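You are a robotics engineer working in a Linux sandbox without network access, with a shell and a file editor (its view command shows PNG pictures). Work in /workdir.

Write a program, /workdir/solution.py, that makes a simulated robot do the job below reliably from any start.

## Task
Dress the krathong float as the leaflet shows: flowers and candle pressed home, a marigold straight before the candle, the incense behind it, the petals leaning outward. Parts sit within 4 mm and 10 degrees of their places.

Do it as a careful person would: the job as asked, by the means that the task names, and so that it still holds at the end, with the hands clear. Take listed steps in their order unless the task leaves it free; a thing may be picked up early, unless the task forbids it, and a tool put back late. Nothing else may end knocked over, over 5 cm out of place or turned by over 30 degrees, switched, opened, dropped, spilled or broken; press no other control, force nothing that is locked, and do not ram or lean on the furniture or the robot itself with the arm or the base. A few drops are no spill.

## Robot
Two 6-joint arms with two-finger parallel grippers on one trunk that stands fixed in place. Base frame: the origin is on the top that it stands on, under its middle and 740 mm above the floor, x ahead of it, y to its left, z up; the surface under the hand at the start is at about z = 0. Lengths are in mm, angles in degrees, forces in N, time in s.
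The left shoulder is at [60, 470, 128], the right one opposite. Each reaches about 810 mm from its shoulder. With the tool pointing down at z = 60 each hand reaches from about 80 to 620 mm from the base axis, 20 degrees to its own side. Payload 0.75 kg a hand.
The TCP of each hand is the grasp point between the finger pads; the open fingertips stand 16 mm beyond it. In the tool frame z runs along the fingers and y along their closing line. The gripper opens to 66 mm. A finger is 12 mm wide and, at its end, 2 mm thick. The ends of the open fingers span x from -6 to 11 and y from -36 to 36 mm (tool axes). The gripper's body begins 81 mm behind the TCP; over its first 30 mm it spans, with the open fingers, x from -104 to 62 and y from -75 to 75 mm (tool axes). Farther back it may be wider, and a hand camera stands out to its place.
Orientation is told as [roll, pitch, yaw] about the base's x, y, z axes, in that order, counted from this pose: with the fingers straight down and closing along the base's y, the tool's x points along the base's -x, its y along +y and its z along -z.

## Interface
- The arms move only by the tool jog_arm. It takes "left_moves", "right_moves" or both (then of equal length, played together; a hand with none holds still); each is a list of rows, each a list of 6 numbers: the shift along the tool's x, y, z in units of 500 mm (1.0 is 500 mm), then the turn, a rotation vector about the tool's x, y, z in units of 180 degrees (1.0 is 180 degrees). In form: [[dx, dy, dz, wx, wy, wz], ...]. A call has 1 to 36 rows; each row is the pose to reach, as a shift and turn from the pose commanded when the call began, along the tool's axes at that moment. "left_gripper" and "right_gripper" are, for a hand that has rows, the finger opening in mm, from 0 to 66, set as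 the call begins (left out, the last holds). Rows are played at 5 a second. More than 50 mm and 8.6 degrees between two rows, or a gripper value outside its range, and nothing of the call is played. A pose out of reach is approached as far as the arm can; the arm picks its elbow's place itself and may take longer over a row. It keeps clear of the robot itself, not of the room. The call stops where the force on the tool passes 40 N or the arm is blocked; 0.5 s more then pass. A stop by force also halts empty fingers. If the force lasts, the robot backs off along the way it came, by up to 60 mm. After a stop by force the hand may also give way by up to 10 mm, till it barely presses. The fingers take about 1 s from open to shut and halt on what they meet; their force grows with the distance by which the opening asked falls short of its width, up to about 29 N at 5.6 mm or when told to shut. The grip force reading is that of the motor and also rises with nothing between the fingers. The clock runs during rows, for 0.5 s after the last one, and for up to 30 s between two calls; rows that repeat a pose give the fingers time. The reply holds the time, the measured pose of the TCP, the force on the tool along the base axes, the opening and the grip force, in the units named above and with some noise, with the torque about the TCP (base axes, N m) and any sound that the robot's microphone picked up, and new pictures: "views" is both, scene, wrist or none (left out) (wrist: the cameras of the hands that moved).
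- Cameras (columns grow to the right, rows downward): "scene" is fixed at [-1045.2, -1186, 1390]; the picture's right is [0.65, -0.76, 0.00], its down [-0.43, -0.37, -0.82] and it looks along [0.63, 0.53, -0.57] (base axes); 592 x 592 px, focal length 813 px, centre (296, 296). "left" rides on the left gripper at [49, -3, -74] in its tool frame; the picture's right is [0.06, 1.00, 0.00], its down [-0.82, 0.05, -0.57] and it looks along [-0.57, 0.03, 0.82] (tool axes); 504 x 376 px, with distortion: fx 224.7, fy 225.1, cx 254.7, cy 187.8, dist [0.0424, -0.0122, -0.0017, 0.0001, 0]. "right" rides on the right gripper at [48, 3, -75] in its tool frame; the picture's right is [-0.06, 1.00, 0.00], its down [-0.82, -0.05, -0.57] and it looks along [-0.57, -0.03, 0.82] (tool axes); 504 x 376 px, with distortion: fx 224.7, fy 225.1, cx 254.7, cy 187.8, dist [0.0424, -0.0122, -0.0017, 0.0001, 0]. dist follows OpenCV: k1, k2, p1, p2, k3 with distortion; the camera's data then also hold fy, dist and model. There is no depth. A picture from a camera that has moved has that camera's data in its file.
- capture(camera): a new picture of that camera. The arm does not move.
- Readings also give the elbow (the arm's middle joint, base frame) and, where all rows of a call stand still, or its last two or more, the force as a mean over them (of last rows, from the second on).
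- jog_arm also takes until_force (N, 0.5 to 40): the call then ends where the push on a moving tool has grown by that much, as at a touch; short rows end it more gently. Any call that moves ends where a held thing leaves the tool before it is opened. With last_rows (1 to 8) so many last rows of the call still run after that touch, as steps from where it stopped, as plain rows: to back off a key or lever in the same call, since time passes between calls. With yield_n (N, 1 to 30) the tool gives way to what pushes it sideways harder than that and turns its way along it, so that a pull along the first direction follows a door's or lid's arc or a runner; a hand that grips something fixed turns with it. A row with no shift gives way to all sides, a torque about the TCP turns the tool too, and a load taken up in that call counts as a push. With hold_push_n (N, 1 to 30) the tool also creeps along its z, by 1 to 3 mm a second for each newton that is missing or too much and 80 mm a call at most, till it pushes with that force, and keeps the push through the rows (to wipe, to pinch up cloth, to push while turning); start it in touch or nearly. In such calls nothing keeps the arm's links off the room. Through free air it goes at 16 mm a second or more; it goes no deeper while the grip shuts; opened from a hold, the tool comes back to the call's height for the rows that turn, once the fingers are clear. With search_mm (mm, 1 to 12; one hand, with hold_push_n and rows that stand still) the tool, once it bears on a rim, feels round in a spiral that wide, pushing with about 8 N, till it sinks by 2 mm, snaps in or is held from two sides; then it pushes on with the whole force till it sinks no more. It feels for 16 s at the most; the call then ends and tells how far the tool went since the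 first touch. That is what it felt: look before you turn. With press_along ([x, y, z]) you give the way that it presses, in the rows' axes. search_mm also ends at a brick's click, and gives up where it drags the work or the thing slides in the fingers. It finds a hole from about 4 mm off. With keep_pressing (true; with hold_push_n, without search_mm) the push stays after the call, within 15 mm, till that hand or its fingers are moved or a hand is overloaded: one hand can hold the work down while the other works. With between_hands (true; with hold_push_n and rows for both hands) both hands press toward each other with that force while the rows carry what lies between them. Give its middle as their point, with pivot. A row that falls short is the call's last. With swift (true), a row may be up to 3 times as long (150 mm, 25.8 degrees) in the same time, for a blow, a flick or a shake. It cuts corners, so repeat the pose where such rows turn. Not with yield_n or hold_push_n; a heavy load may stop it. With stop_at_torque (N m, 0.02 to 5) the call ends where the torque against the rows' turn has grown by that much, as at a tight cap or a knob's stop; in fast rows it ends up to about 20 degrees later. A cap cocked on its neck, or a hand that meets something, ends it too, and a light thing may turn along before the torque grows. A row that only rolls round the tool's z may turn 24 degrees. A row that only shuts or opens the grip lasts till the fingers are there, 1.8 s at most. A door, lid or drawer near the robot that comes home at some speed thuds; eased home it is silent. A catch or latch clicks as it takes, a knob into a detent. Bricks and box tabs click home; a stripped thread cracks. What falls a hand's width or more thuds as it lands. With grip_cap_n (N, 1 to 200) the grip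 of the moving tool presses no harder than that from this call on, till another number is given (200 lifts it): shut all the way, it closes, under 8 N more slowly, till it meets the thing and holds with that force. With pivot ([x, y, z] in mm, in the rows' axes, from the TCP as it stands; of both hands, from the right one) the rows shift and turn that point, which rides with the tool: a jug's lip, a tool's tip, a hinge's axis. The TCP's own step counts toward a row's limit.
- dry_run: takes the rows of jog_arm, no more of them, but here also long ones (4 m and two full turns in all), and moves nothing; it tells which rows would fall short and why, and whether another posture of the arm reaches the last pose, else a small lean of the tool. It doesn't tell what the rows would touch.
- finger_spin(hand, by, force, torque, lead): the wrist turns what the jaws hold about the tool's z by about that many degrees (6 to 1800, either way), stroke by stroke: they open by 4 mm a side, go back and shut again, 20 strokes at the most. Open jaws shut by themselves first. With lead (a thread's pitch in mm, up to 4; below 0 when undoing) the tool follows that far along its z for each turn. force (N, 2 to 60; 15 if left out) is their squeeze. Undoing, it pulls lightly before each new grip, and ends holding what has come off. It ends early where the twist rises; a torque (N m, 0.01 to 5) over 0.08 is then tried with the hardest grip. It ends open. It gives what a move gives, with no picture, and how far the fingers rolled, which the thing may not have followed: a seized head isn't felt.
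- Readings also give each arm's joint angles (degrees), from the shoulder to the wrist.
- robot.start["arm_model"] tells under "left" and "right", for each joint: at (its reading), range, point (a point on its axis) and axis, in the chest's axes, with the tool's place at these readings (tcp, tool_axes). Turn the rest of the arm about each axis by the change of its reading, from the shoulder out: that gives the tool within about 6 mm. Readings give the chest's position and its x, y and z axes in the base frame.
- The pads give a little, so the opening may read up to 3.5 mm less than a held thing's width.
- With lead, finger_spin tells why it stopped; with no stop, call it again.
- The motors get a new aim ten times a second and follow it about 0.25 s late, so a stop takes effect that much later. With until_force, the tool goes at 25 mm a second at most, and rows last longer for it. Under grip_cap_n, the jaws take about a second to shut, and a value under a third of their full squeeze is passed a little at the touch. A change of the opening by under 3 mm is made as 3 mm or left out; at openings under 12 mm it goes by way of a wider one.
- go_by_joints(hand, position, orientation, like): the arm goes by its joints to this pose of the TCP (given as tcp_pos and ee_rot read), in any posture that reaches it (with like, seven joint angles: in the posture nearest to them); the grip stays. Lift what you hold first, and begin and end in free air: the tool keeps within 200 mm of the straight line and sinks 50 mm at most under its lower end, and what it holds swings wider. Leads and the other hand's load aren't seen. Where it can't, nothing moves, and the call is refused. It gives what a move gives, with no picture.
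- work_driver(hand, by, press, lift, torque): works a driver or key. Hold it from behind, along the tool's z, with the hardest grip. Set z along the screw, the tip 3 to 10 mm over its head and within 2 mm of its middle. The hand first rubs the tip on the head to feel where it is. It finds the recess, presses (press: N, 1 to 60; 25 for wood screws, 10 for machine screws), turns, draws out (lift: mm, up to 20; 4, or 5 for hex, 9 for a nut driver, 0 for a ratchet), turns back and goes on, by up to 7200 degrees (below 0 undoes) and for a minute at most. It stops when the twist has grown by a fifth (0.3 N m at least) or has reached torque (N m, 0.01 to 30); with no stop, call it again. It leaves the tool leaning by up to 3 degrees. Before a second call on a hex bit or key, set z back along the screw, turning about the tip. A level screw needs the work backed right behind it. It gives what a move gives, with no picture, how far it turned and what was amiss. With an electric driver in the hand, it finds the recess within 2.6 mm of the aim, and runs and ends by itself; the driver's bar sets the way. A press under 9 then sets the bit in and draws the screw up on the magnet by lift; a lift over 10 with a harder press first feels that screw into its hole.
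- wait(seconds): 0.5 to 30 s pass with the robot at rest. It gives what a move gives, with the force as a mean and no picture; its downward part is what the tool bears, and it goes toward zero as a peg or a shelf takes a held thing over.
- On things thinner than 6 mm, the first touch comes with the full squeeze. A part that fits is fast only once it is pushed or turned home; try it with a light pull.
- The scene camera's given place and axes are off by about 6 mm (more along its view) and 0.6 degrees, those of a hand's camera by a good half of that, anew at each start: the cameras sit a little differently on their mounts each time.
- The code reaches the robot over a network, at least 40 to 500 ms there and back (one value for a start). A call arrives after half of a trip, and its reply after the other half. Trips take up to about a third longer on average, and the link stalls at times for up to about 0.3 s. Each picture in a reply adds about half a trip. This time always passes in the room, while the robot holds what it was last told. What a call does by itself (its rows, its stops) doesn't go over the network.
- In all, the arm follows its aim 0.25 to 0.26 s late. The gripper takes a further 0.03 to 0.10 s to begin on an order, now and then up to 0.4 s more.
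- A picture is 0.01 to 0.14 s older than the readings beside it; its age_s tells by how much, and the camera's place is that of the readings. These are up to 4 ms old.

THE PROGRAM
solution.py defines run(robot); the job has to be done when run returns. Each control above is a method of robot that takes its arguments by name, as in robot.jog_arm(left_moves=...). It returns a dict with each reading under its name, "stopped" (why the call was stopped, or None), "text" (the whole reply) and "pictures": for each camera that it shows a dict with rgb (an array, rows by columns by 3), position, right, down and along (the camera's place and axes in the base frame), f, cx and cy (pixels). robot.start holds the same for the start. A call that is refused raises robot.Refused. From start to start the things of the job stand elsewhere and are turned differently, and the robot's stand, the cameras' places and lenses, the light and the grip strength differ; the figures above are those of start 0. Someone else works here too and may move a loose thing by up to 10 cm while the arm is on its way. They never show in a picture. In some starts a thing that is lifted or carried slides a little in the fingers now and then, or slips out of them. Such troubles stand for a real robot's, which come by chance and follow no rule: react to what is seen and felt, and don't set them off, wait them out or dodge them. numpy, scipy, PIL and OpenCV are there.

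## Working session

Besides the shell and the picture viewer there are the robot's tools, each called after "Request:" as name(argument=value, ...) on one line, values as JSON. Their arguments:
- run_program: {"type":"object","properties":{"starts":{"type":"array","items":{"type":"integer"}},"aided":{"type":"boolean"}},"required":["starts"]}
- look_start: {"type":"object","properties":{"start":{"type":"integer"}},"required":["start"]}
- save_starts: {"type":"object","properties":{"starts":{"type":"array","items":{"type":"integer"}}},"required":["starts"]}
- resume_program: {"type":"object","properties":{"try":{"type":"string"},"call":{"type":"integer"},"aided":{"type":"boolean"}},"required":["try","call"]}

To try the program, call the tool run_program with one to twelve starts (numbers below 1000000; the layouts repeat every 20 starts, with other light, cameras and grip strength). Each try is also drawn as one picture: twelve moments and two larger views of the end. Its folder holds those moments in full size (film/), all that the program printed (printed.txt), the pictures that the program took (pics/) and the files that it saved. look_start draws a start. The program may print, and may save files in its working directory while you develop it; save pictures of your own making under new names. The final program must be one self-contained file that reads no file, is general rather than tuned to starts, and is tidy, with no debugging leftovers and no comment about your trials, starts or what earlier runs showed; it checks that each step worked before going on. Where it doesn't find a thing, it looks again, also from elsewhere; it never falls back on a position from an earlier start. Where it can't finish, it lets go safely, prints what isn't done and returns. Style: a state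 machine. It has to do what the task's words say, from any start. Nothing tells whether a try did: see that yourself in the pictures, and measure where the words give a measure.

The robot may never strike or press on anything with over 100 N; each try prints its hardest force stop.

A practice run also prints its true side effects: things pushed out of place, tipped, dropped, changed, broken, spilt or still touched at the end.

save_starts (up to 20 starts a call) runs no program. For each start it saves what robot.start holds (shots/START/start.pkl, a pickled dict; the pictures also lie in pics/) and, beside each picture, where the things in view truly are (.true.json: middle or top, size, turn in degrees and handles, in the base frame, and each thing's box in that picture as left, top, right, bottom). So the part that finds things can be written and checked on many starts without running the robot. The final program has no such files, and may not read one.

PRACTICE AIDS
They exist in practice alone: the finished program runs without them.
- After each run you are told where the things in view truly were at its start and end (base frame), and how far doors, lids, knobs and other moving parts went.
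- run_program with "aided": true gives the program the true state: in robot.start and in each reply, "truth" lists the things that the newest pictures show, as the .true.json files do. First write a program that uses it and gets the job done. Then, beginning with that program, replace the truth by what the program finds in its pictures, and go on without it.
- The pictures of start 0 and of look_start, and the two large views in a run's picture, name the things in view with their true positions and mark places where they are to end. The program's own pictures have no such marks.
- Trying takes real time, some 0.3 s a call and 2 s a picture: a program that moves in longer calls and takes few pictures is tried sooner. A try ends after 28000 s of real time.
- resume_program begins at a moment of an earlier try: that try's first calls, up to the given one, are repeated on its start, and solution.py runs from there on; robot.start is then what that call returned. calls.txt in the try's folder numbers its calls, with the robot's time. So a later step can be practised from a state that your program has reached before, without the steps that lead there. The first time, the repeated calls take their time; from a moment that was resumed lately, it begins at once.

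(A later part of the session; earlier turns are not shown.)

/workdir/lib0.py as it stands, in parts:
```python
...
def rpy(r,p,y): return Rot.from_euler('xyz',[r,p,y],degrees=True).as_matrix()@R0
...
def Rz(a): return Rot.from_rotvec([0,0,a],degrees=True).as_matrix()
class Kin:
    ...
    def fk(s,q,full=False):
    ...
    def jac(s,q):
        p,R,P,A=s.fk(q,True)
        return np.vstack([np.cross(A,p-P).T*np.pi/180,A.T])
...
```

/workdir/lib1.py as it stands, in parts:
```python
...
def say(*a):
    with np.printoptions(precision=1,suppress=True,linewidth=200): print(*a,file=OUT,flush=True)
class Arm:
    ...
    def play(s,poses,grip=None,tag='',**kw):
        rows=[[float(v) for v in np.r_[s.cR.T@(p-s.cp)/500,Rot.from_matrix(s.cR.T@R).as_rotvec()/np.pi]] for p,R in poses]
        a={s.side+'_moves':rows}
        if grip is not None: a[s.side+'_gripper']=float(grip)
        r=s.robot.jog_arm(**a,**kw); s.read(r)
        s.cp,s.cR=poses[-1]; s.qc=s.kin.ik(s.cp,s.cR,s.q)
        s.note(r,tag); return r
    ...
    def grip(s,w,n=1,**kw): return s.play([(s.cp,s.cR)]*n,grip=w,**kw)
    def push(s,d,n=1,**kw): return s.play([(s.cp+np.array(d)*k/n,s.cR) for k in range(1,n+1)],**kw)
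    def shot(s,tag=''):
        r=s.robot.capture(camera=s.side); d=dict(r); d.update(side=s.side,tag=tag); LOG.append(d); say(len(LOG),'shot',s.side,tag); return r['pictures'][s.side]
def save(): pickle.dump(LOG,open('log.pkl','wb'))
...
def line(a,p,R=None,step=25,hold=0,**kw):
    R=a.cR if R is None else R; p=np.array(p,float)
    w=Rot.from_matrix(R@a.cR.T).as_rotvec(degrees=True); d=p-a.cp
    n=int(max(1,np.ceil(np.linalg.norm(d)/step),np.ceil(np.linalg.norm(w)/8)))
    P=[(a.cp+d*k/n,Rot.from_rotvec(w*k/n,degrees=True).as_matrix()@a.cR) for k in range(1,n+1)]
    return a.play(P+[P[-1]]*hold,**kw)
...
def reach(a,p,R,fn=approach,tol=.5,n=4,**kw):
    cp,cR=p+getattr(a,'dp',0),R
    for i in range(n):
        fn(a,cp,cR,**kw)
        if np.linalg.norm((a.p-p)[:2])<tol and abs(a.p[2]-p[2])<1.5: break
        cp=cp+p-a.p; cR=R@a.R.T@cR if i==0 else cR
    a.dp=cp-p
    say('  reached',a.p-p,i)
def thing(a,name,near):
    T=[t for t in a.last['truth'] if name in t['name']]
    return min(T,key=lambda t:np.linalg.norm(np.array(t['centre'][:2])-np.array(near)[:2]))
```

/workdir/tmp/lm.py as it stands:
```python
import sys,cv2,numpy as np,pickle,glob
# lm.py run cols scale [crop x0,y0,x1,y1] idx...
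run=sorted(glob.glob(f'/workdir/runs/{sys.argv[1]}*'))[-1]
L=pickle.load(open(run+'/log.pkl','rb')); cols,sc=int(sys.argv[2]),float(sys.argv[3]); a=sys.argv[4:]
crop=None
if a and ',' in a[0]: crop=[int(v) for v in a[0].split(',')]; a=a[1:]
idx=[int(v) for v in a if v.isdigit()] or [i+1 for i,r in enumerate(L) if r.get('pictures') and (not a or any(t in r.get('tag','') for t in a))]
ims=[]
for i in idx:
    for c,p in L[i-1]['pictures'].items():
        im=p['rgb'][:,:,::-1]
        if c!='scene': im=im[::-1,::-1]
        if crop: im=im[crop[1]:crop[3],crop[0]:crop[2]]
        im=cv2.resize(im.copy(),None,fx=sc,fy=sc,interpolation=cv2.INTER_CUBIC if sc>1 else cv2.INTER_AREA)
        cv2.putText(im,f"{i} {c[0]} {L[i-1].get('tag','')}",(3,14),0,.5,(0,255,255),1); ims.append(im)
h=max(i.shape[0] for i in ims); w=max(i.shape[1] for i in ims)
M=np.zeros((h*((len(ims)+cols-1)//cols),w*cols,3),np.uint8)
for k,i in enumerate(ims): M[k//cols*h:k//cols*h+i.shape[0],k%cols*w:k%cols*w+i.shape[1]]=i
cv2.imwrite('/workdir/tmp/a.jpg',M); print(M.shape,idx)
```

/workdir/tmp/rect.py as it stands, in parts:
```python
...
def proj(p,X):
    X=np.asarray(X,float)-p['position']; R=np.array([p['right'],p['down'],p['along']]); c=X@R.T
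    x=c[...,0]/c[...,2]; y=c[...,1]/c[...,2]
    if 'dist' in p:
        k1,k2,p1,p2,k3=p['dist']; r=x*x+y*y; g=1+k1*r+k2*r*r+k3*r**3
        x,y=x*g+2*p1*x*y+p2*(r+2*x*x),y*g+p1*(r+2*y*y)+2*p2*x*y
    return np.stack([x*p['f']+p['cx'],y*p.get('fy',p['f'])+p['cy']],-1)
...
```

```bash
cd /workdir; grep -E "TRY|shut" runs/007*/notes.txt | cut -c1-160; tail -26 runs/007*/notes.txt | cut -c1-200
```

```text
6 shut r 15.8 p [ 282.8 -184.    46. ] [-0.5  0.  11.2] c-p [-0.2 -0.6 -1.8] f [-2.2 -1.6  1.4] w 24.6 8.5  
11 TRY (0, 0) r 26.2 p [222.2 -68.   69.6] [0.5 1.  0.1] c-p [ 0.4 -2.3 -4.7] f [-0.1  1.   1.8] w 24.8 8.2  
  TRY true [ 0.9 -2.  65. ] 1 [ 0.9 -2.  50. ] 1 [222.0, -13.0, 18.0]
17 TRY (1.5, 0) r 38.3 p [224.4 -65.3  76. ] [ 1.2  0.9 -0.2] c-p [ -1.5  -3.9 -11.4] f [ 0.3  1.3 10.2] w 24.8 8.5  
  TRY true [ 0.9 -2.  65. ] 1 [ 1.9 -0.  58. ] 5 [221.0, -17.0, 18.0]
21 TRY (3, 0) r 46.0 p [230.4 -68.9  73.7] [ 0.8  0.6 -0.1] c-p [-5.6 -1.8 -9. ] f [1.7 0.5 9.9] w 24.8 8.4  
  TRY true [ 2.9 -3.  67. ] 5 [ 6.9 -4.  57. ] 15 [221.0, -17.0, 18.0]
27 TRY (4.5, 0) r 57.9 p [230.3 -68.7  71.9] [ 0.3  0.9 -0.3] c-p [-3.3 -0.9 -7.2] f [0.8 0.1 6.4] w 24.8 8.6  
  TRY true [ 2.9 -3.  69. ] 16 [ 5.9 -3.  56. ] 22 [221.0, -17.0, 18.0]
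30 TRY (-1.5, 0) r 63.5 p [223.2 -68.7  71. ] [ 0.8  0.6 -0.2] c-p [-2.2 -0.9 -6.3] f [ 0.4 -0.6  5. ] w 24.6 8.5  
  TRY true [-4.1 -3.  69. ] 23 [-2.1 -3.  56. ] 28 [221.0, -18.0, 18.0]
36 TRY (-3, 0) r 75.6 p [220.6 -68.2  69.8] [ 0.6  1.1 -0.3] c-p [-1.1 -1.7 -4.7] f [0.1 2.1 3.3] w 24.6 7.7  
  TRY true [-6.1 -3.  71. ] 29 [-5.1 -3.  55. ] 32 [221.0, -18.0, 18.0]
39 TRY (-4.5, 0) r 81.1 p [217.6 -67.8  69.4] [ 0.4  0.9 -0.1] c-p [ 0.4 -2.1 -4.3] f [0.1 0.4 3.9] w 24.6 8.4  
  TRY true [-8.1 -2.  70. ] 34 [-8.1 -2.  54. ] 35 [221.0, -18.0, 18.0]
42 TRY (0, 1.5) r 86.6 p [222.9 -66.7  69.6] [ 0.5  0.9 -0.3] c-p [-0.4 -1.7 -4.5] f [-0.3  1.1  1.3] w 24.6 7.9  
  TRY true [-4.1 -1.  71. ] 35 [-3.1 -1.  55. ] 35 [221.0, -18.0, 18.0]
45 TRY (0, 3) r 92.2 p [222.8 -65.   69.2] [ 0.4  0.9 -0.2] c-p [-0.3 -1.9 -4.1] f [-0.2 -0.5  3.8] w 24.6 7.6  
  TRY true [-4.1  1.  70. ] 35 [-3.1  1.  54. ] 35 [221.0, -18.0, 18.0]
48 TRY (0, 4.5) r 97.7 p [222.8 -63.4  69.5] [ 0.7  0.8 -0.1] c-p [-0.3 -2.  -4.4] f [-0.2  1.4  2.1] w 24.6 7.4  
  TRY true [-4.1  2.  69. ] 35 [-3.1  2.  55. ] 35 [221.0, -18.0, 18.0]
52 TRY (0, -1.5) r 105.3 p [223.2 -69.7  69. ] [ 0.3  1.1 -0.2] c-p [-0.7 -1.1 -5.2] f [0.3 1.1 3.7] w 24.6 8.1  
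  TRY true [-4.1 -4.  69. ] 36 [-3.1 -4.  54. ] 36 [221.0, -18.0, 18.0]
56 TRY (0, -3) r 112.9 p [222.9 -71.1  68.6] [0.3 1.  0.3] c-p [-0.6 -1.7 -4.1] f [1.  1.4 3.9] w 24.6 8.0  
  TRY true [-4.1 -5.  70. ] 37 [-3.1 -6.  54. ] 37 [221.0, -18.0, 18.0]
59 TRY (0, -4.5) r 118.5 p [222.5 -72.5  68.6] [ 0.7  0.8 -0.2] c-p [-0.2 -1.8 -4.1] f [0.2 0.2 2. ] w 24.6 8.0  
  TRY true [-4.1 -7.  70. ] 37 [-3.1 -7.  54. ] 37 [221.0, -18.0, 18.0]
65  r 130.4 p [226.4 -69.6  64.2] [ 0.6  0.7 -0.6] c-p [-4.7 -0.8 -6.3] f [0.7 0.2 4.8] w 24.3 9.2  
66 down r 131.3 p [226.5 -70.5  60.1] [ 0.5  0.8 -0.7] c-p [-4.8  0.1 -5.2] f [0.7 0.2 3.6] w 24.3 8.3  
[-1.1 -5.  48. ] 59
67 down r 132.2 p [226.4 -70.2  59.2] [ 0.5  0.8 -0.7] c-p [-4.7 -0.2 -7.3] f [-0.7 -0.1  8.2] w 24.3 9.0  
[-1.1 -5.  47. ] 61
68 down r 133.1 p [226.3 -69.7  58.5] [ 0.6  0.8 -0.7] c-p [-4.6 -0.7 -9.6] f [-0.1 -1.9 10.1] w 24.3 8.7  
[-1.1 -4.  47. ] 61
69 down r 134.0 p [226.7 -68.8  57.2] [ 0.9  0.7 -0.5] c-p [ -5.   -1.6 -11.3] f [ 0.4 -1.3 11.2] w 24.6 9.4  
[-1.1 -3.  47. ] 61
70 down r 134.9 p [226.6 -68.3  56.7] [ 1.1  0.6 -0.5] c-p [ -4.9  -2.1 -13.8] f [-0.6 -1.9 14.8] w 24.3 8.9  
[-1.1 -3.  47. ] 61
71 down r 135.8 p [226.8 -68.3  55.4] [ 1.2  0.6 -0.5] c-p [ -5.1  -2.1 -15.5] f [ 0.2 -2.9 14.9] w 24.6 9.8  
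[-1.1 -3.  47. ] 61
72 down r 136.8 p [226.8 -68.2  55.2] [ 1.2  0.6 -0.5] c-p [ -5.1  -2.2 -18.3] f [-1.5 -4.4 21.7] w 24.6 9.8  
[-1.1 -3.  47. ] 61
73 down r 137.7 p [226.8 -68.1  55.2] [ 1.3  0.5 -0.5] c-p [ -5.1  -2.3 -21.3] f [-1.3 -4.8 25.6] w 24.6 9.6  
[-1.1 -3.  47. ] 61
74 down r 138.6 p [226.7 -68.   55.2] [ 1.4  0.5 -0.5] c-p [ -5.   -2.4 -24.3] f [-1.4 -6.2 30.9] w 24.8 10.8  
[-1.1 -3.  47. ] 61
75 down r 139.5 p [227.2 -66.8  55.4] [ 1.8  0.3 -0.5] c-p [ -5.5  -3.6 -27.5] f [-2.1 -6.  34.4] w 24.8 10.4  
[-1.1 -1.  47. ] 61
76 down r 140.4 p [227.5 -65.6  55.6] [ 2.1  0.2 -0.5] c-p [ -5.8  -4.8 -30.7] f [-2.3 -6.7 36.8] w 24.8 11.0  
[-0.1 -0.  47. ] 61
77  r 142.4 p [227.2 -67.   55.2] [ 1.4  0.3 -0.3] c-p [ -5.5  -3.4 -10.3] f [-0.5  0.8  7.6] w 23.5 9.6  
78  r 144.8 p [227.3 -65.8  55.8] [ 1.7  0.3 -0.4] c-p [ -5.6  -4.6 -10.9] f [ 0.3  1.  -0.6] w 49.7 0.0  
79  r 146.1 p [224.4 -74.3  94.1] [-1.3  1.6 -0.3] c-p [-2.7  3.9 10.8] f [ 0.7 -0.3 -2.9] w 49.7 0.0  
```

```bash
cd /workdir; cat > solution.py <<'E'
import sys; sys.path.insert(0,'/workdir')
from lib1 import *
def run(robot):
  try:
    L=Arm(robot,'left'); R=Arm(robot,'right')
    off=np.array([-1,2.3,0])
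    line(R,[250,-120,200],rpy(0,0,0),grip=30)
    line(L,[250,130,200],rpy(0,-55,-90)); L.shot('gripper')
    line(R,[250,-120,200],rpy(0,0,90)); L.shot('gripper')
    line(R,[250,-200,200],rpy(0,0,11))
    # drag by the top
    t=thing(L,'banana',[0,0]); B=np.array(t['centre'])*[1,1,0]
    line(L,B+[0,0,120],rpy(0,0,-65),grip=30)
    t=thing(L,'banana',[0,0]); B=np.array(t['centre'])*[1,1,0]
    line(L,B+[0,0,70],rpy(0,0,-65)); line(L,B+[0,0,44],step=4,tag='press')
    for k in range(4):
        L.push([0,12,0],n=3,tag='drag'); say(thing(L,'banana',B)['centre'],thing(L,'banana',B)['yaw'])
    L.push([0,0,-8],n=3,tag='press')
    for k in range(3):
        L.push([0,12,0],n=3,tag='drag'); say(thing(L,'banana',B)['centre'],thing(L,'banana',B)['yaw'])
    L.push([0,0,100],n=5,grip=66); line(L,[200,300,200],rpy(0,-40,-90))
    t=thing(L,'banana',[0,0]); B=np.array(t['centre'])*[1,1,0]
    for nm,F,w,cap,hole in (('mari',[282,-180,0.],50,20,[-53,0,0]),('amar',[293,-234,0.],40,20,[-37.5,37.5,0])):
        Rg=rpy(0,-25,11); Rp=rpy(0,-25,65)
        F=np.array(thing(R,nm,F)['centre'])*[1,1,0]-off
        line(R,F+[0,0,110],Rg,grip=w,views='wrist')
        reach(R,F+[0,0,70],Rg); R.push([0,0,-21],n=4,views='wrist')
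        R.grip(0,n=8,grip_cap_n=cap,tag='shut')
        R.push([0,0,70],n=8,views='wrist')
        H=B+Rz(t['yaw'])@hole
        line(R,H+[0,0,110],Rp,views='wrist')
        cp=H-off+[0,0,88]
        for i in range(3):
            reach(R,cp,Rp,up=22); m=thing(R,nm,H); e=m['centre']-H; say('true',e,m['tilt']); cp=R.p-[e[0],e[1],0]
            if np.abs(e[:2]).max()<1.01: break
        R.shot('hover')
        R.push([0,0,-24],n=6,views='wrist'); m=thing(R,nm,H); say(m['centre']-H,m['tilt'])
        for k in range(7):
            r=R.push([0,0,-5],tag='down'); m=thing(R,nm,H); say(m['centre']-H,m['tilt'],m['foot_top_z'])
            if r['stopped']: break
        R.push([0,0,20],n=3); R.grip(w,n=4); R.push([0,0,60],n=3,views='wrist')
        m=thing(R,nm,H); say(m['centre']-H,m['tilt'],m['foot_top_z'])
  finally: save()
E
```

```text
(no output)
```

Request:
run_program(starts=[10], aided=true)

```text
start 10: the program ran to its end; ended at 117 s after 68 calls; force stops 0; side effects: none; picture: runs/008_start10/film.png
truly, at the start (base frame, mm): banana trunk slice middle [222.0, -13.0, 18.0], turned 89.0 degrees; folded leaf petal middle [328.0, 276.0, 50.0], turned -99.0 degrees; folded leaf petal middle [314.0, 187.0, 50.0], turned -99.0 degrees; folded leaf petal middle [385.0, 268.0, 50.0], turned -99.0 degrees; folded leaf petal middle [372.0, 179.0, 50.0], turned -99.0 degrees; folded leaf petal middle [442.0, 259.0, 50.0], turned -99.0 degrees; folded leaf petal middle [429.0, 170.0, 50.0], turned -99.0 degrees; folded leaf petal middle [500.0, 250.0, 50.0], turned -99.0 degrees; folded leaf petal middle [486.0, 161.0, 50.0], turned -99.0 degrees; incense stick middle [368.0, -369.0, 74.0], turned -63.0 degrees; incense stick middle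 [413.0, -346.0, 74.0], turned -63.0 degrees; incense stick middle [458.0, -323.0, 74.0], turned -63.0 degrees; marigold flower middle [282.0, -180.0, 28.0], turned -79.0 degrees; globe amaranth flower middle [293.0, -234.0, 27.0], turned -79.0 degrees; marigold flower middle [336.0, -170.0, 28.0], turned -79.0 degrees; globe amaranth flower middle [347.0, -223.0, 27.0], turned -79.0 degrees
truly, at the end (base frame, mm): banana trunk slice middle [221.0, 44.0, 18.0], turned 88.0 degrees; folded leaf petal middle [328.0, 276.0, 50.0], turned -99.0 degrees; folded leaf petal middle [314.0, 187.0, 50.0], turned -99.0 degrees; folded leaf petal middle [385.0, 268.0, 50.0], turned -99.0 degrees; folded leaf petal middle [372.0, 179.0, 50.0], turned -99.0 degrees; folded leaf petal middle [442.0, 259.0, 50.0], turned -99.0 degrees; folded leaf petal middle [429.0, 170.0, 50.0], turned -99.0 degrees; folded leaf petal middle [500.0, 250.0, 50.0], turned -99.0 degrees; folded leaf petal middle [486.0, 161.0, 50.0], turned -99.0 degrees; incense stick middle [368.0, -369.0, 74.0], turned -63.0 degrees; incense stick middle [413.0, -346.0, 74.0], turned -63.0 degrees; incense stick middle [458.0, -323.0, 74.0], turned -63.0 degrees; marigold flower middle [219.0, -9.0, 38.0], turned -25.0 degrees; globe amaranth flower middle [182.0, 8.0, 37.0], turned -22.0 degrees; marigold flower middle [330.0, -178.0, 28.0], turned -76.0 degrees; globe amaranth flower middle [343.0, -232.0, 27.0], turned -76.0 degrees
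```

```bash
cd /workdir; grep -vE "^[0-9]+  [lr] |shot|reached" runs/008*/notes.txt | cut -c1-170; python3 tmp/lm.py 008 4 0.8
```

```text
9 press l 17.5 p [224.  -13.9  52.7] [ -0.   -0.7 -65.1] c-p [-2.   0.9 -8.7] f [-0.4  0.1  8.1] w 30.0 0.1  
10 drag l 18.9 p [222.4  -8.3  53.1] [ -0.1  -1.7 -65.1] c-p [-0.4  7.3 -9.1] f [  2.6 -10.8   8.2] w 30.0 0.2  
[221.0, -10.0, 18.0] 89.0
11 drag l 20.1 p [220.9   2.4  52.8] [ -0.2  -1.8 -65. ] c-p [ 1.1  8.6 -8.8] f [  2.6 -10.3   8. ] w 30.2 0.6  
[220.0, -4.0, 18.0] 88.0
12 drag l 21.5 p [220.   14.2  52.8] [ -0.2  -1.7 -65.1] c-p [ 2.   8.8 -8.8] f [ 1.2 -9.   6.4] w 30.2 0.8  
[219.0, 3.0, 18.0] 88.0
13 drag l 22.8 p [219.5  26.3  53. ] [ -0.2  -1.8 -65.2] c-p [ 2.5  8.7 -9. ] f [ 1.6 -9.1  7.4] w 30.2 0.5  
[219.0, 11.0, 18.0] 87.0
14 press l 24.1 p [219.5  26.7  52.9] [ -0.3  -2.1 -65.2] c-p [  2.5   8.3 -16.9] f [-1.4 -3.5 14.5] w 30.2 0.4  
15 drag l 25.4 p [219.9  32.9  53. ] [ -0.5  -3.1 -65.2] c-p [  2.1  14.1 -17. ] f [  1.3 -10.4  12. ] w 30.5 1.4  
[219.0, 17.0, 18.0] 87.0
16 drag l 26.8 p [220.3  45.8  53. ] [ -0.4  -3.1 -65.1] c-p [  1.7  13.2 -17. ] f [  1.9 -10.2  11.6] w 30.2 1.4  
[219.0, 29.0, 18.0] 86.0
17 drag l 28.1 p [220.4  57.4  52.8] [ -0.4  -3.2 -65.2] c-p [  1.6  13.6 -16.8] f [ 1.1 -9.4 13.1] w 30.2 1.2  
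[219.0, 40.0, 18.0] 86.0
26 shut r 47.8 p [ 284.4 -182.6   48.7] [  0.1 -25.2  10.9] c-p [-1.8 -2.1 -3.4] f [0.4 2.2 4.9] w 23.0 19.4  
true [-0.3 -2.1 66. ] 1
true [ 0.7 -0.1 66. ] 1
[ 0.7 -0.1 42. ] 1
34 down r 62.8 p [215.9 -12.5  61.3] [ -0.4 -25.4  65.4] c-p [ 0.3 -1.4 -5.9] f [-1.2  0.   4.7] w 30.8 22.0  
[ 0.7 -0.1 40. ] 1 [17.0, 62.0]
35 down r 63.6 p [216.7 -10.9  61.2] [ -0.4 -25.9  65.5] c-p [ -0.5  -3.  -10.8] f [-1.4 -1.5 10.1] w 30.8 21.4  
[ 0.7  1.9 39. ] 1 [17.0, 62.0]
36 down r 64.6 p [217.5  -9.2  61.2] [ -0.4 -26.7  65.5] c-p [ -1.3  -4.7 -15.8] f [-1.1 -3.5 14.9] w 30.8 22.1  
[ 1.7  3.9 39. ] 1 [17.0, 62.0]
37 down r 65.5 p [218.3  -7.3  60.9] [ -0.3 -27.4  65.5] c-p [ -2.1  -6.6 -20.5] f [-1.9 -5.9 18.4] w 30.8 21.5  
[ 2.7  5.9 39. ] 1 [17.0, 62.0]
38 down r 66.4 p [219.4  -5.1  60.8] [ -0.3 -28.   65.5] c-p [ -3.2  -8.8 -25.4] f [-2.1 -5.7 18.9] w 30.8 21.2  
[ 3.7  7.9 39. ] 1 [17.0, 62.0]
39 down r 67.3 p [220.5  -2.7  60.3] [ -0.2 -28.9  65.5] c-p [ -4.3 -11.2 -29.9] f [-2.3 -7.4 24.6] w 30.8 21.0  
[ 4.7  9.9 39. ] 1 [17.0, 62.0]
40 down r 68.2 p [220.9  -0.9  59.3] [ -0.1 -29.3  65.5] c-p [ -4.7 -13.  -33.9] f [-4.  -8.5 26.8] w 30.8 21.3  ['heard: snap']
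[ 5.7 11.9 38. ] 0 [16.0, 60.0]
[ 1.7  3.9 38. ] 0 [16.0, 60.0]
50 shut r 89.3 p [ 295.4 -242.2   49.3] [ -0.  -25.5  11. ] c-p [-2.8 -2.2 -4.4] f [1.1 1.  3.5] w 15.1 17.6  
true [ 0.  -2.2 63. ] 1
true [ 0.   0.8 63. ] 1
[ 1.   0.8 41. ] 1
59 down r 106.8 p [180.6   7.7  62.5] [  0.1 -25.8  64.7] c-p [-1.4 -2.4 -7.3] f [-0.9 -3.1  6.4] w 19.7 21.8  
[ 1.   1.8 38. ] 1 [17.0, 60.0]
60 down r 107.7 p [180.7   8.2  62.5] [  0.2 -25.9  64.7] c-p [ -1.5  -2.9 -12.3] f [-1.7 -6.7 11.9] w 19.7 20.5  
[ 1.   2.8 38. ] 1 [17.0, 59.0]
61 down r 108.7 p [181.2  10.5  61.2] [  0.2 -26.4  64.8] c-p [ -2.   -5.2 -16. ] f [-1.9 -2.5 14.7] w 19.7 21.8  ['heard: snap']
[ 2.   4.8 37. ] 0 [16.0, 58.0]
62 down r 109.5 p [181.5  12.   61. ] [  0.3 -27.1  64.9] c-p [ -2.3  -6.7 -20.8] f [-0.3 -3.5 17.8] w 19.7 21.4  
[ 2.   5.8 37. ] 0 [16.0, 58.0]
63 down r 110.5 p [181.7  13.4  60.6] [  0.4 -27.7  64.9] c-p [ -2.5  -8.1 -25.4] f [-1.6 -6.5 19.7] w 19.7 21.6  
[ 2.   7.8 37. ] 0 [16.0, 58.0]
64 down r 111.4 p [182.4  15.5  60. ] [  0.6 -28.4  64.8] c-p [ -3.2 -10.2 -29.8] f [-2.6 -6.2 23.4] w 19.7 21.6  
[ 2.   9.8 37. ] 0 [16.0, 58.0]
65 down r 112.3 p [182.8  17.8  59. ] [  0.8 -29.   64.8] c-p [ -3.6 -12.5 -33.8] f [-2.6 -8.7 27.1] w 19.7 21.4  
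[ 3.  11.8 37. ] 0 [16.0, 58.0]
[ 4.   1.8 37. ] 0 [16.0, 58.0]
(1204, 1612, 3) [3, 5, 20, 25, 27, 28, 32, 33, 43, 44, 49, 51, 52, 57, 58, 68]
```

View /workdir/tmp/a.jpg

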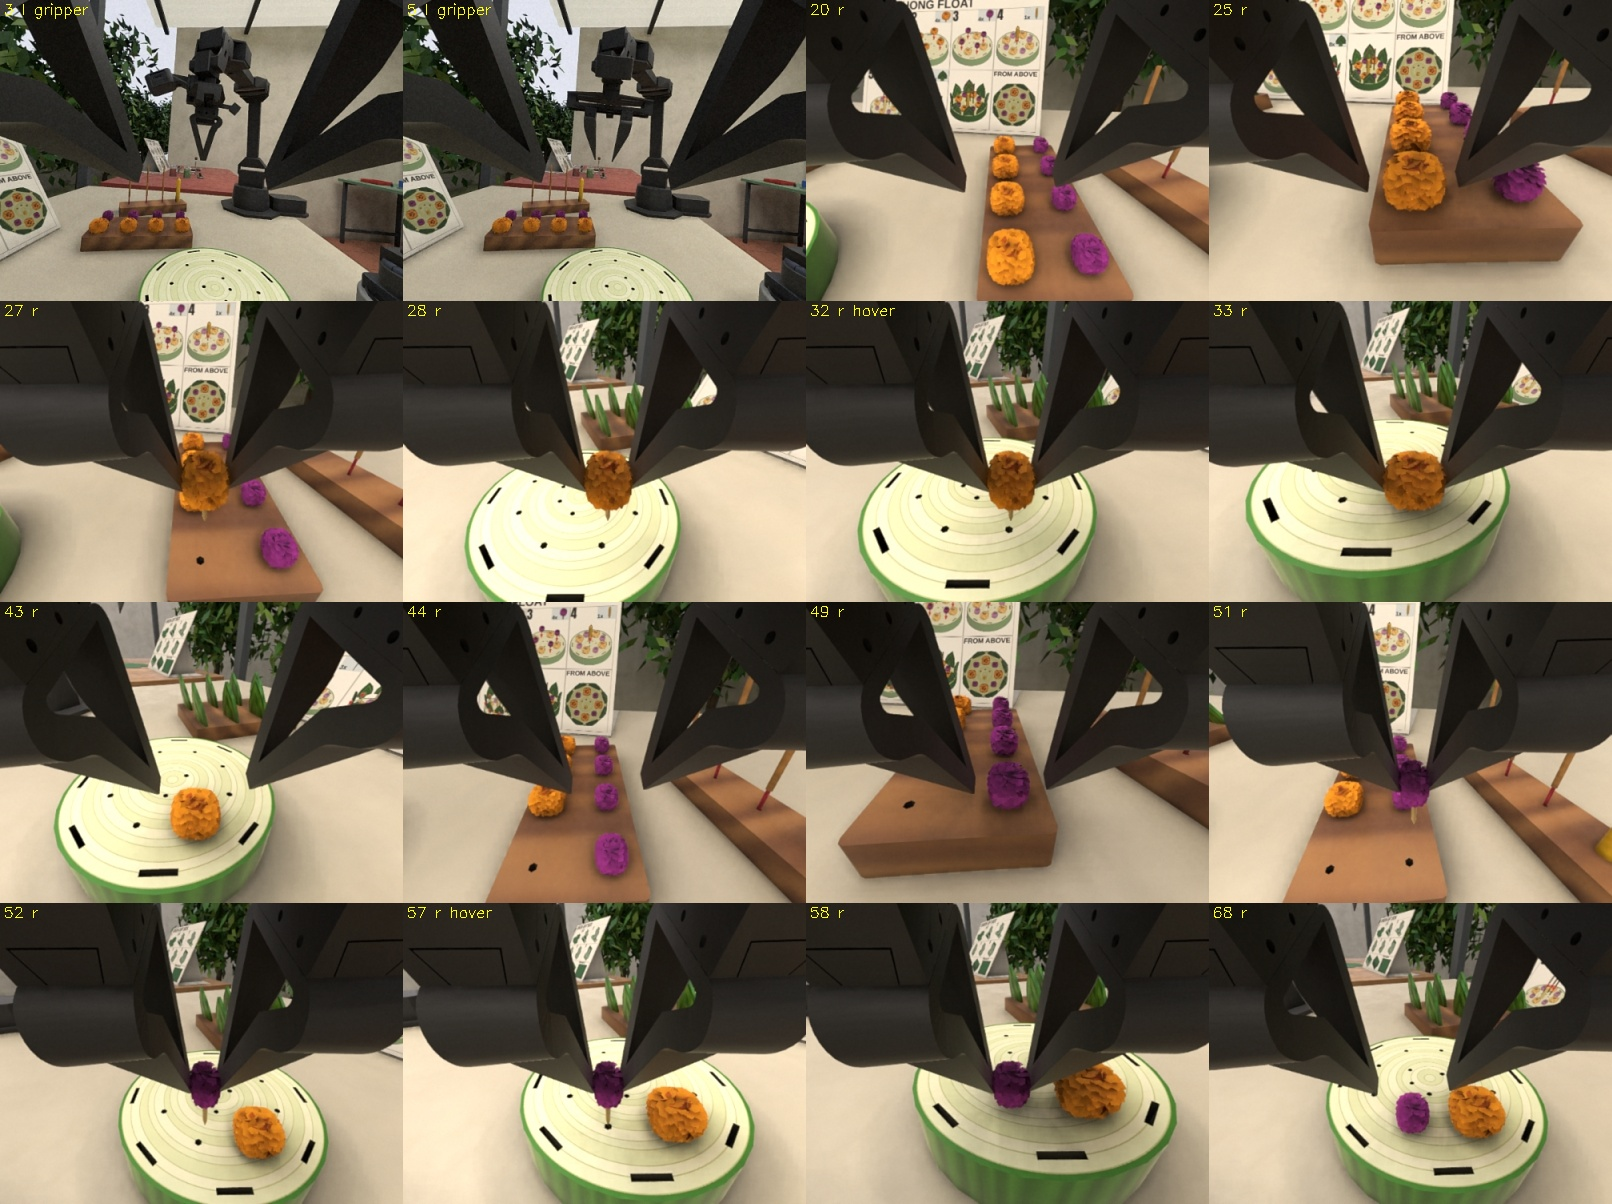

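```bash
cd /workdir; cat > tmp/grip.py <<'E'
import sys; sys.path.insert(0,'.'); sys.path.insert(0,'tmp')
from lib0 import *; from rect import proj; import cv2
L=pickle.load(open('runs/008_start10/log.pkl','rb'))
ims=[]
for i,ax in((2,0),(4,1)):
    p=L[i]['pictures']['left']; r=L[i-1]; t=np.array(r['right_tcp_pos']); R=rpy(*r['right_ee_rot'])
    s=2.5; u,v=np.meshgrid(np.arange(-130,130,1/s),np.arange(-230,30,1/s))
    m=proj(p,t+u[...,None]*R[:,ax]+v[...,None]*R[:,2]).astype(np.float32)
    im=cv2.remap(p['rgb'][:,:,::-1],m[...,0],m[...,1],cv2.INTER_CUBIC); im=(255*(im/255.)**.6).astype(np.uint8)
    for a in range(-120,130,20):
        for b in range(-220,30,20): cv2.circle(im,(int((a+130)*s),int((b+230)*s)),1+(a==0 or b==0),(0,0,255),-1)
    ims.append(im)
cv2.imwrite('tmp/b.jpg',np.hstack(ims))
E
python3 tmp/grip.py
cat > solution.py <<'E'
import sys; sys.path.insert(0,'/workdir')
from lib1 import *
def press(a,F,n=1,**kw):
    K=np.array([43,265,227,10.4,37,10.4])*np.pi/180
    J=a.kin.jac(a.q)[:3]*180/np.pi/1000; dq=J.T@np.array(F)/K
    return a.play([a.kin.fk(a.qc+dq*k/n) for k in range(1,n+1)],**kw)
def run(robot):
  try:
    L=Arm(robot,'left'); R=Arm(robot,'right')
    off=np.array([-1,2.3,0])
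    line(L,[300,250,200],rpy(0,-40,-90))
    line(R,[250,-100,200],rpy(0,-25,27))
    t=thing(L,'banana',[0,0]); B=np.array(t['centre'])*[1,1,0]
    line(L,B+[10,130,110],rpy(0,-35,-90))
    for nm,F,z,hole in (('candle',[323.4,-391.7,0.],85,[0,-13,0]),('incense',[368,-369,0.],130,[0,19,0])):
        Rg=rpy(0,-25,117); Rp=rpy(0,-25,65); Rg=rpy(0,-25,27) if nm=='incense' else rpy(0,-25,60)
        F=np.array(F)-off
        line(R,F+[0,0,190],Rg,grip=40)
        line(R,F+[0,0,160],Rg,views='wrist')
        reach(R,F+[0,0,z+30],Rg); R.push([0,0,-30],n=4,views='wrist')
        R.grip(0,n=8,grip_cap_n=20,tag='shut')
        R.push([0,0,45],n=8,views='wrist')
        line(R,F+[0,0,z+150],Rg)
        t=thing(L,'banana',[0,0]); B=np.array(t['centre'])*[1,1,0]
        H=B+Rz(t['yaw'])@hole
        line(R,H+[0,0,z+150],Rp)
        reach(R,H-off+[0,0,z+42],Rp,up=22); R.shot('hover'); L.shot('hover')
        if nm=='incense':
            for i in range(2):
                m=thing(R,nm,H); e=m['centre']-H; say('true',e,m['tilt']); reach(R,R.p-[e[0],e[1],0],Rp,up=22)
            R.shot('hover')
        for k in range(7):
            R.push([0,0,-5],n=2,tag='down')
            if R.cp[2]-R.p[2]<-9: break
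        R.shot('in'); L.shot('in')
        if nm=='candle':
          for k in range(6):
            r=press(R,[0,0,-5],tag='press')
            if r['stopped'] or 'snap' in r['text']: break
          press(R,[0,0,5*k+5])
        R.grip(25,n=4); R.push([0,0,70],n=5,views='wrist'); L.shot('left')
        say(thing(R,'incense',H),H)
    line(R,[200,-130,200],rpy(0,-40,70)); 
    # petal
    P=np.array([314,187,0.])-[2,1,0]; Rg=rpy(0,0,-99)
    line(L,P+[0,0,170],Rg,grip=36,views='wrist'); line(R,[280,0,130],rpy(0,-40,80),views='wrist')
    reach(L,P+[0,0,115],Rg); L.push([0,0,-25],n=4,views='wrist'); L.grip(0,n=8,grip_cap_n=20,tag='shut',views='wrist')
    L.push([0,0,60],n=8,views='wrist'); R.shot('petal')
    line(L,[290,90,150],rpy(0,0,-99),views='wrist'); R.shot('petal')
    line(L,[290,90,150],rpy(0,0,-9),views='wrist'); R.shot('petal')
  finally: save()
E
```

```text
(no output)
```

Request:
run_program(starts=[10], aided=true)

```text
start 10: the program crashed; ended at 34 s after 15 calls; force stops 0; side effects: krathong candle is still touched; picture: runs/009_start10/film.png
truly, at the start (base frame, mm): banana trunk slice middle [222.0, -13.0, 18.0], turned 89.0 degrees; folded leaf petal middle [328.0, 276.0, 50.0], turned -99.0 degrees; folded leaf petal middle [314.0, 187.0, 50.0], turned -99.0 degrees; folded leaf petal middle [385.0, 268.0, 50.0], turned -99.0 degrees; folded leaf petal middle [372.0, 179.0, 50.0], turned -99.0 degrees; folded leaf petal middle [442.0, 259.0, 50.0], turned -99.0 degrees; folded leaf petal middle [429.0, 170.0, 50.0], turned -99.0 degrees; folded leaf petal middle [500.0, 250.0, 50.0], turned -99.0 degrees; folded leaf petal middle [486.0, 161.0, 50.0], turned -99.0 degrees; incense stick middle [368.0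, -369.0, 74.0], turned -63.0 degrees; incense stick middle [413.0, -346.0, 74.0], turned -63.0 degrees; incense stick middle [458.0, -323.0, 74.0], turned -63.0 degrees; marigold flower middle [282.0, -180.0, 28.0], turned -79.0 degrees; globe amaranth flower middle [293.0, -234.0, 27.0], turned -79.0 degrees; marigold flower middle [336.0, -170.0, 28.0], turned -79.0 degrees; globe amaranth flower middle [347.0, -223.0, 27.0], turned -79.0 degrees
truly, at the end (base frame, mm): banana trunk slice middle [222.0, -13.0, 18.0], turned 89.0 degrees; folded leaf petal middle [328.0, 276.0, 50.0], turned -99.0 degrees; folded leaf petal middle [314.0, 187.0, 50.0], turned -99.0 degrees; folded leaf petal middle [385.0, 268.0, 50.0], turned -99.0 degrees; folded leaf petal middle [372.0, 179.0, 50.0], turned -99.0 degrees; folded leaf petal middle [442.0, 259.0, 50.0], turned -99.0 degrees; folded leaf petal middle [429.0, 170.0, 50.0], turned -99.0 degrees; folded leaf petal middle [500.0, 250.0, 50.0], turned -99.0 degrees; folded leaf petal middle [486.0, 161.0, 50.0], turned -99.0 degrees; incense stick middle [365.0, -369.0, 74.0], turned -62.0 degrees; incense stick middle [410.0, -346.0, 74.0], turned -62.0 degrees; incense stick middle [455.0, -325.0, 74.0], turned -62.0 degrees; globe amaranth flower middle [293.0, -234.0, 27.0], turned -79.0 degrees; marigold flower middle [336.0, -170.0, 28.0], turned -79.0 degrees; globe amaranth flower middle [347.0, -223.0, 27.0], turned -79.0 degrees; marigold flower middle [390.0, -159.0, 28.0], turned -79.0 degrees
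Traceback (most recent call last):
  File "solution.py", line 27, in run
    reach(R,H-off+[0,0,z+42],Rp,up=22); R.shot('hover'); L.shot('hover')
    ~~~~~^^^^^^^^^^^^^^^^^^^^^^^^^^^^^
  File "/workdir/lib1.py", line 80, in reach
    fn(a,cp,cR,**kw)
    ~~^^^^^^^^^^^^^^
  File "/workdir/lib1.py", line 72, in approach
    return a.play(P,**kw)
           ~~~~~~^^^^^^^^
  File "/workdir/lib1.py", line 22, in play
    r=s.robot.jog_arm(**a,**kw); s.read(r)
Refused: row 1 steps farther than a row can; nothing moved
```

```bash
cd /workdir; grep -vE "^[0-9]+  [lr] |shot|reached" runs/009*/notes.txt | cut -c1-170; python3 tmp/lm.py 009 5 0.75 52,0,452,376
```

```text
11 shut r 25.7 p [ 325.2 -395.    83.9] [ -0.  -24.7  59.8] c-p [-1.2 -1.6 -2.1] f [2.4 1.  0.7] w 12.7 19.4  
(282, 1500, 3) [5, 10, 12]
```

View /workdir/tmp/a.jpg

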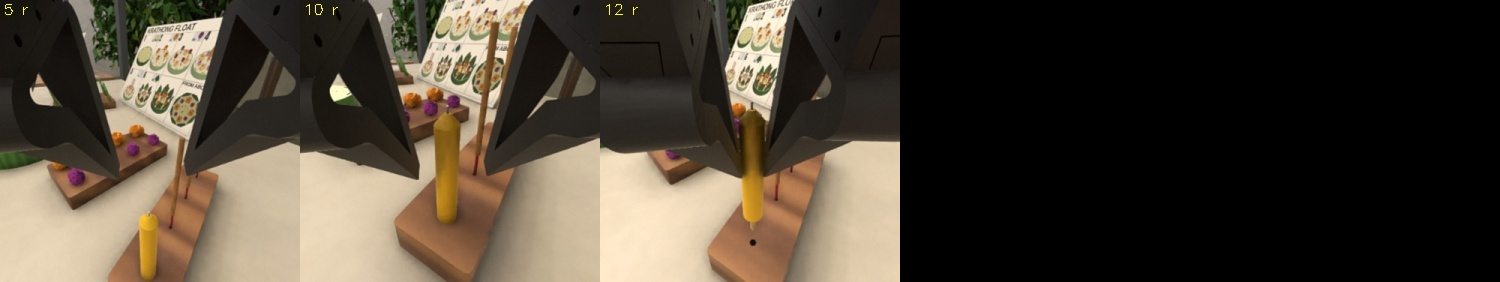

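View /workdir/tmp/b.jpg

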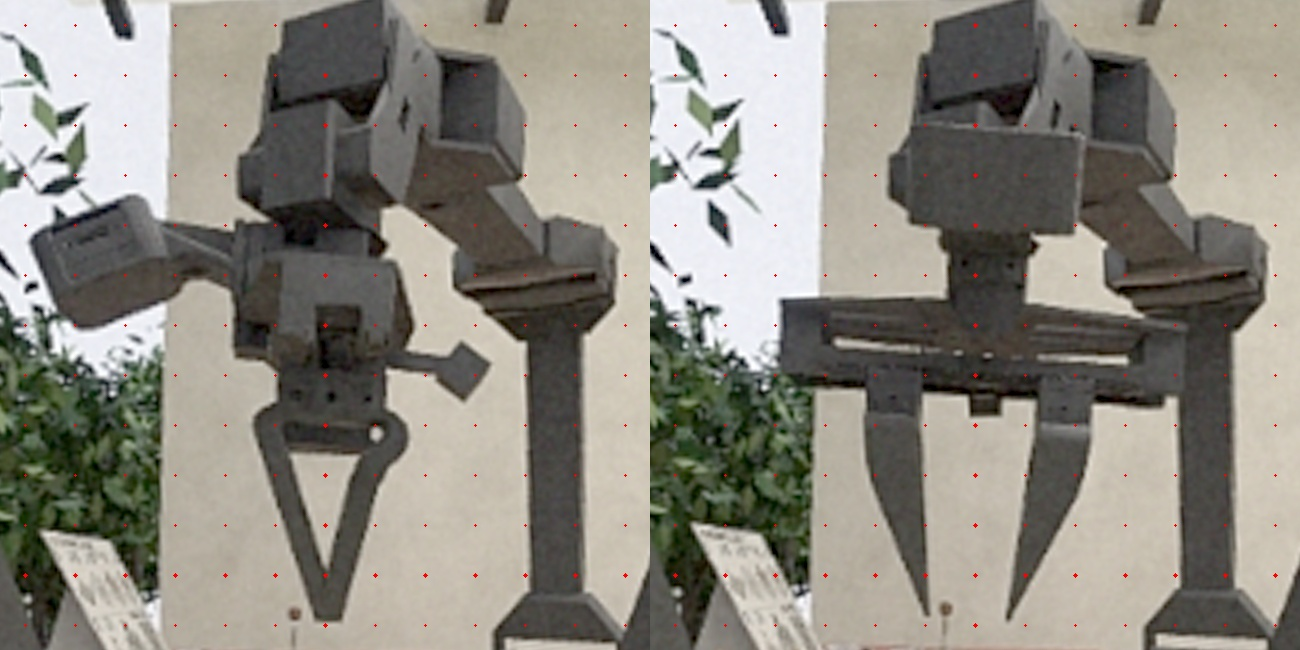

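```bash
cd /workdir; sed -i 's/line(R,H+\[0,0,z+150\],Rp)/line(R,H+[0,0,z+150],Rp); line(R,H+[0,0,z+70],Rp)/' solution.py; sed -i 's/        line(R,F+\[0,0,160\],Rg,views=.wrist.)/        line(R,F+[0,0,z+60],Rg,views="wrist")/' solution.py; grep -n "z+60\|z+70" solution.py
```

```text
19:        line(R,F+[0,0,z+60],Rg,views="wrist")
26:        line(R,H+[0,0,z+150],Rp); line(R,H+[0,0,z+70],Rp)
```

Request:
run_program(starts=[10], aided=true)

```text
start 10: the program ran to its end; ended at 142 s after 83 calls; force stops 0; side effects: krathong petal is still touched; picture: runs/010_start10/film.png
truly, at the start (base frame, mm): banana trunk slice middle [222.0, -13.0, 18.0], turned 89.0 degrees; folded leaf petal middle [328.0, 276.0, 50.0], turned -99.0 degrees; folded leaf petal middle [314.0, 187.0, 50.0], turned -99.0 degrees; folded leaf petal middle [385.0, 268.0, 50.0], turned -99.0 degrees; folded leaf petal middle [372.0, 179.0, 50.0], turned -99.0 degrees; folded leaf petal middle [442.0, 259.0, 50.0], turned -99.0 degrees; folded leaf petal middle [429.0, 170.0, 50.0], turned -99.0 degrees; folded leaf petal middle [500.0, 250.0, 50.0], turned -99.0 degrees; folded leaf petal middle [486.0, 161.0, 50.0], turned -99.0 degrees; incense stick middle [368.0, -369.0, 74.0], turned -63.0 degrees; incense stick middle [413.0, -346.0, 74.0], turned -63.0 degrees; incense stick middle [458.0, -323.0, 74.0], turned -63.0 degrees; marigold flower middle [282.0, -180.0, 28.0], turned -79.0 degrees; globe amaranth flower middle [293.0, -234.0, 27.0], turned -79.0 degrees; marigold flower middle [336.0, -170.0, 28.0], turned -79.0 degrees; globe amaranth flower middle [347.0, -223.0, 27.0], turned -79.0 degrees
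truly, at the end (base frame, mm): banana trunk slice middle [225.0, -7.0, 18.0], turned 90.0 degrees; folded leaf petal middle [316.0, 282.0, 50.0], turned -99.0 degrees; folded leaf petal middle [292.0, 93.0, 111.0], turned -7.0 degrees; folded leaf petal middle [373.0, 274.0, 50.0], turned -99.0 degrees; folded leaf petal middle [360.0, 185.0, 50.0], turned -99.0 degrees; folded leaf petal middle [430.0, 265.0, 50.0], turned -99.0 degrees; folded leaf petal middle [417.0, 176.0, 50.0], turned -99.0 degrees; folded leaf petal middle [488.0, 256.0, 50.0], turned -99.0 degrees; folded leaf petal middle [474.0, 167.0, 50.0], turned -99.0 degrees; incense stick middle [121.0, 73.0, 3.0], turned 175.0 degrees; incense stick middle [410.0, -349.0, 74.0], turned -61.0 degrees; incense stick middle [456.0, -327.0, 74.0], turned -61.0 degrees; globe amaranth flower middle [293.0, -234.0, 27.0], turned -79.0 degrees; marigold flower middle [390.0, -159.0, 28.0], turned -79.0 degrees; globe amaranth flower middle [400.0, -213.0, 27.0], turned -79.0 degrees; globe amaranth flower middle [454.0, -202.0, 27.0], turned -79.0 degrees
```

```bash
cd /workdir; grep -vE "^[0-9]+  [lr] |shot|reached" runs/010*/notes.txt | cut -c1-170; python3 tmp/lm.py 010 5 0.8 52,0,452,376
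```

```text
11 shut r 25.7 p [ 324.8 -394.9   84.4] [ -0.3 -25.1  60.1] c-p [-0.7 -1.2 -2.4] f [0.6 0.1 2.3] w 12.7 19.0  
22 down r 45.4 p [236.5 -14.9 122.2] [  0.3 -24.8  64.8] c-p [ 1.3 -1.1 -3.4] f [0.2 1.1 1.5] w 12.7 18.8  
23 down r 46.5 p [236.9 -15.2 117.3] [  0.4 -25.   64.8] c-p [ 0.9 -0.8 -3.5] f [-0.3  1.   2.4] w 12.7 19.0  
24 down r 47.6 p [237.2 -14.7 114.6] [  0.3 -25.1  64.9] c-p [ 0.6 -1.3 -5.8] f [0.3 0.5 5.4] w 12.7 19.5  
25 down r 48.7 p [238.3 -12.7 114.4] [  0.3 -26.   65. ] c-p [ -0.5  -3.3 -10.6] f [0.4 1.9 9.1] w 12.7 19.3  
28 press r 50.2 p [238.1 -12.6 114.3] [ -0.1 -26.1  65. ] c-p [ -2.3  -7.9 -18.8] f [ 1.4  2.4 12.1] w 12.7 19.5  
29 press r 51.1 p [237.4 -13.8 114.1] [  0.1 -25.8  64.7] c-p [ -3.7 -11.2 -26.8] f [-0.9  0.  16.5] w 12.7 19.6  
30 press r 52.0 p [236.8 -15.4 112.4] [  0.4 -25.3  64.7] c-p [ -5.3 -14.3 -33. ] f [ 1.2  2.6 21.2] w 13.0 20.5  
31 press r 52.9 p [235.4 -20.4 107.7] [  0.2 -24.   64.7] c-p [ -6.  -14.2 -36. ] f [-0.2 -0.8 21.9] w 13.0 20.1  
32 press r 54.4 p [230.2 -31.7  88.7] [  0.3 -19.5  64.4] c-p [ -3.   -7.6 -24.5] f [-3.3 -6.  19.3] w 13.5 18.6  
33 press r 55.3 p [227.  -40.7  67. ] [ -0.1 -16.3  64.4] c-p [-1.7 -3.1 -9.7] f [-2.6 -3.1  7.4] w 13.2 17.4  
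{'name': 'incense stick', 'centre': [411.0, -346.0, 74.0], 'size': [5.0, 5.0, 140.0], 'yaw': -62.0, 'tilt': 2, 'foot_top_z': [4.0, 144.0]} [235.  -13.2   0. ]
45 shut r 79.3 p [ 367.9 -370.6  127.6] [ -0.1 -25.   26.9] c-p [ 1.6 -3.1 -0.9] f [1.2 1.6 3.5] w 3.8 19.7  
true [  1.    0.7 114. ] 2
true [ -0.   -0.3 113. ] 2
63 down r 111.9 p [203.  -15.9 164.7] [  0. -25.  65.] c-p [ 1.3 -1.2 -4.1] f [-0.4  1.2  1.8] w 3.8 20.0  
64 down r 113.0 p [203.9 -15.9 161.7] [  0.  -25.3  65. ] c-p [ 0.4 -1.2 -6.1] f [0.2 0.3 4.5] w 3.8 21.0  
65 down r 114.1 p [204.8 -14.1 161.6] [ -0.  -26.1  65.1] c-p [ -0.5  -3.  -11. ] f [0.6 3.2 8.7] w 4.1 20.9  
{'name': 'incense stick', 'centre': [121.0, 73.0, 3.0], 'size': [5.0, 5.0, 140.0], 'yaw': 175.0, 'tilt': 90, 'foot_top_z': [0.0, 5.0]} [203.  -12.7   0. ]
77 shut l 133.8 p [314.2 188.2  89.2] [  0.3   0.2 -99.2] c-p [-1.1  0.4 -4.2] f [-2.   2.3  0.7] w 4.9 17.0  
(1806, 1600, 3) [5, 10, 12, 20, 21, 26, 27, 36, 37, 39, 44, 46, 54, 55, 62, 66, 67, 69, 70, 72, 73, 76, 77, 78, 79, 80, 81, 82, 83]
```

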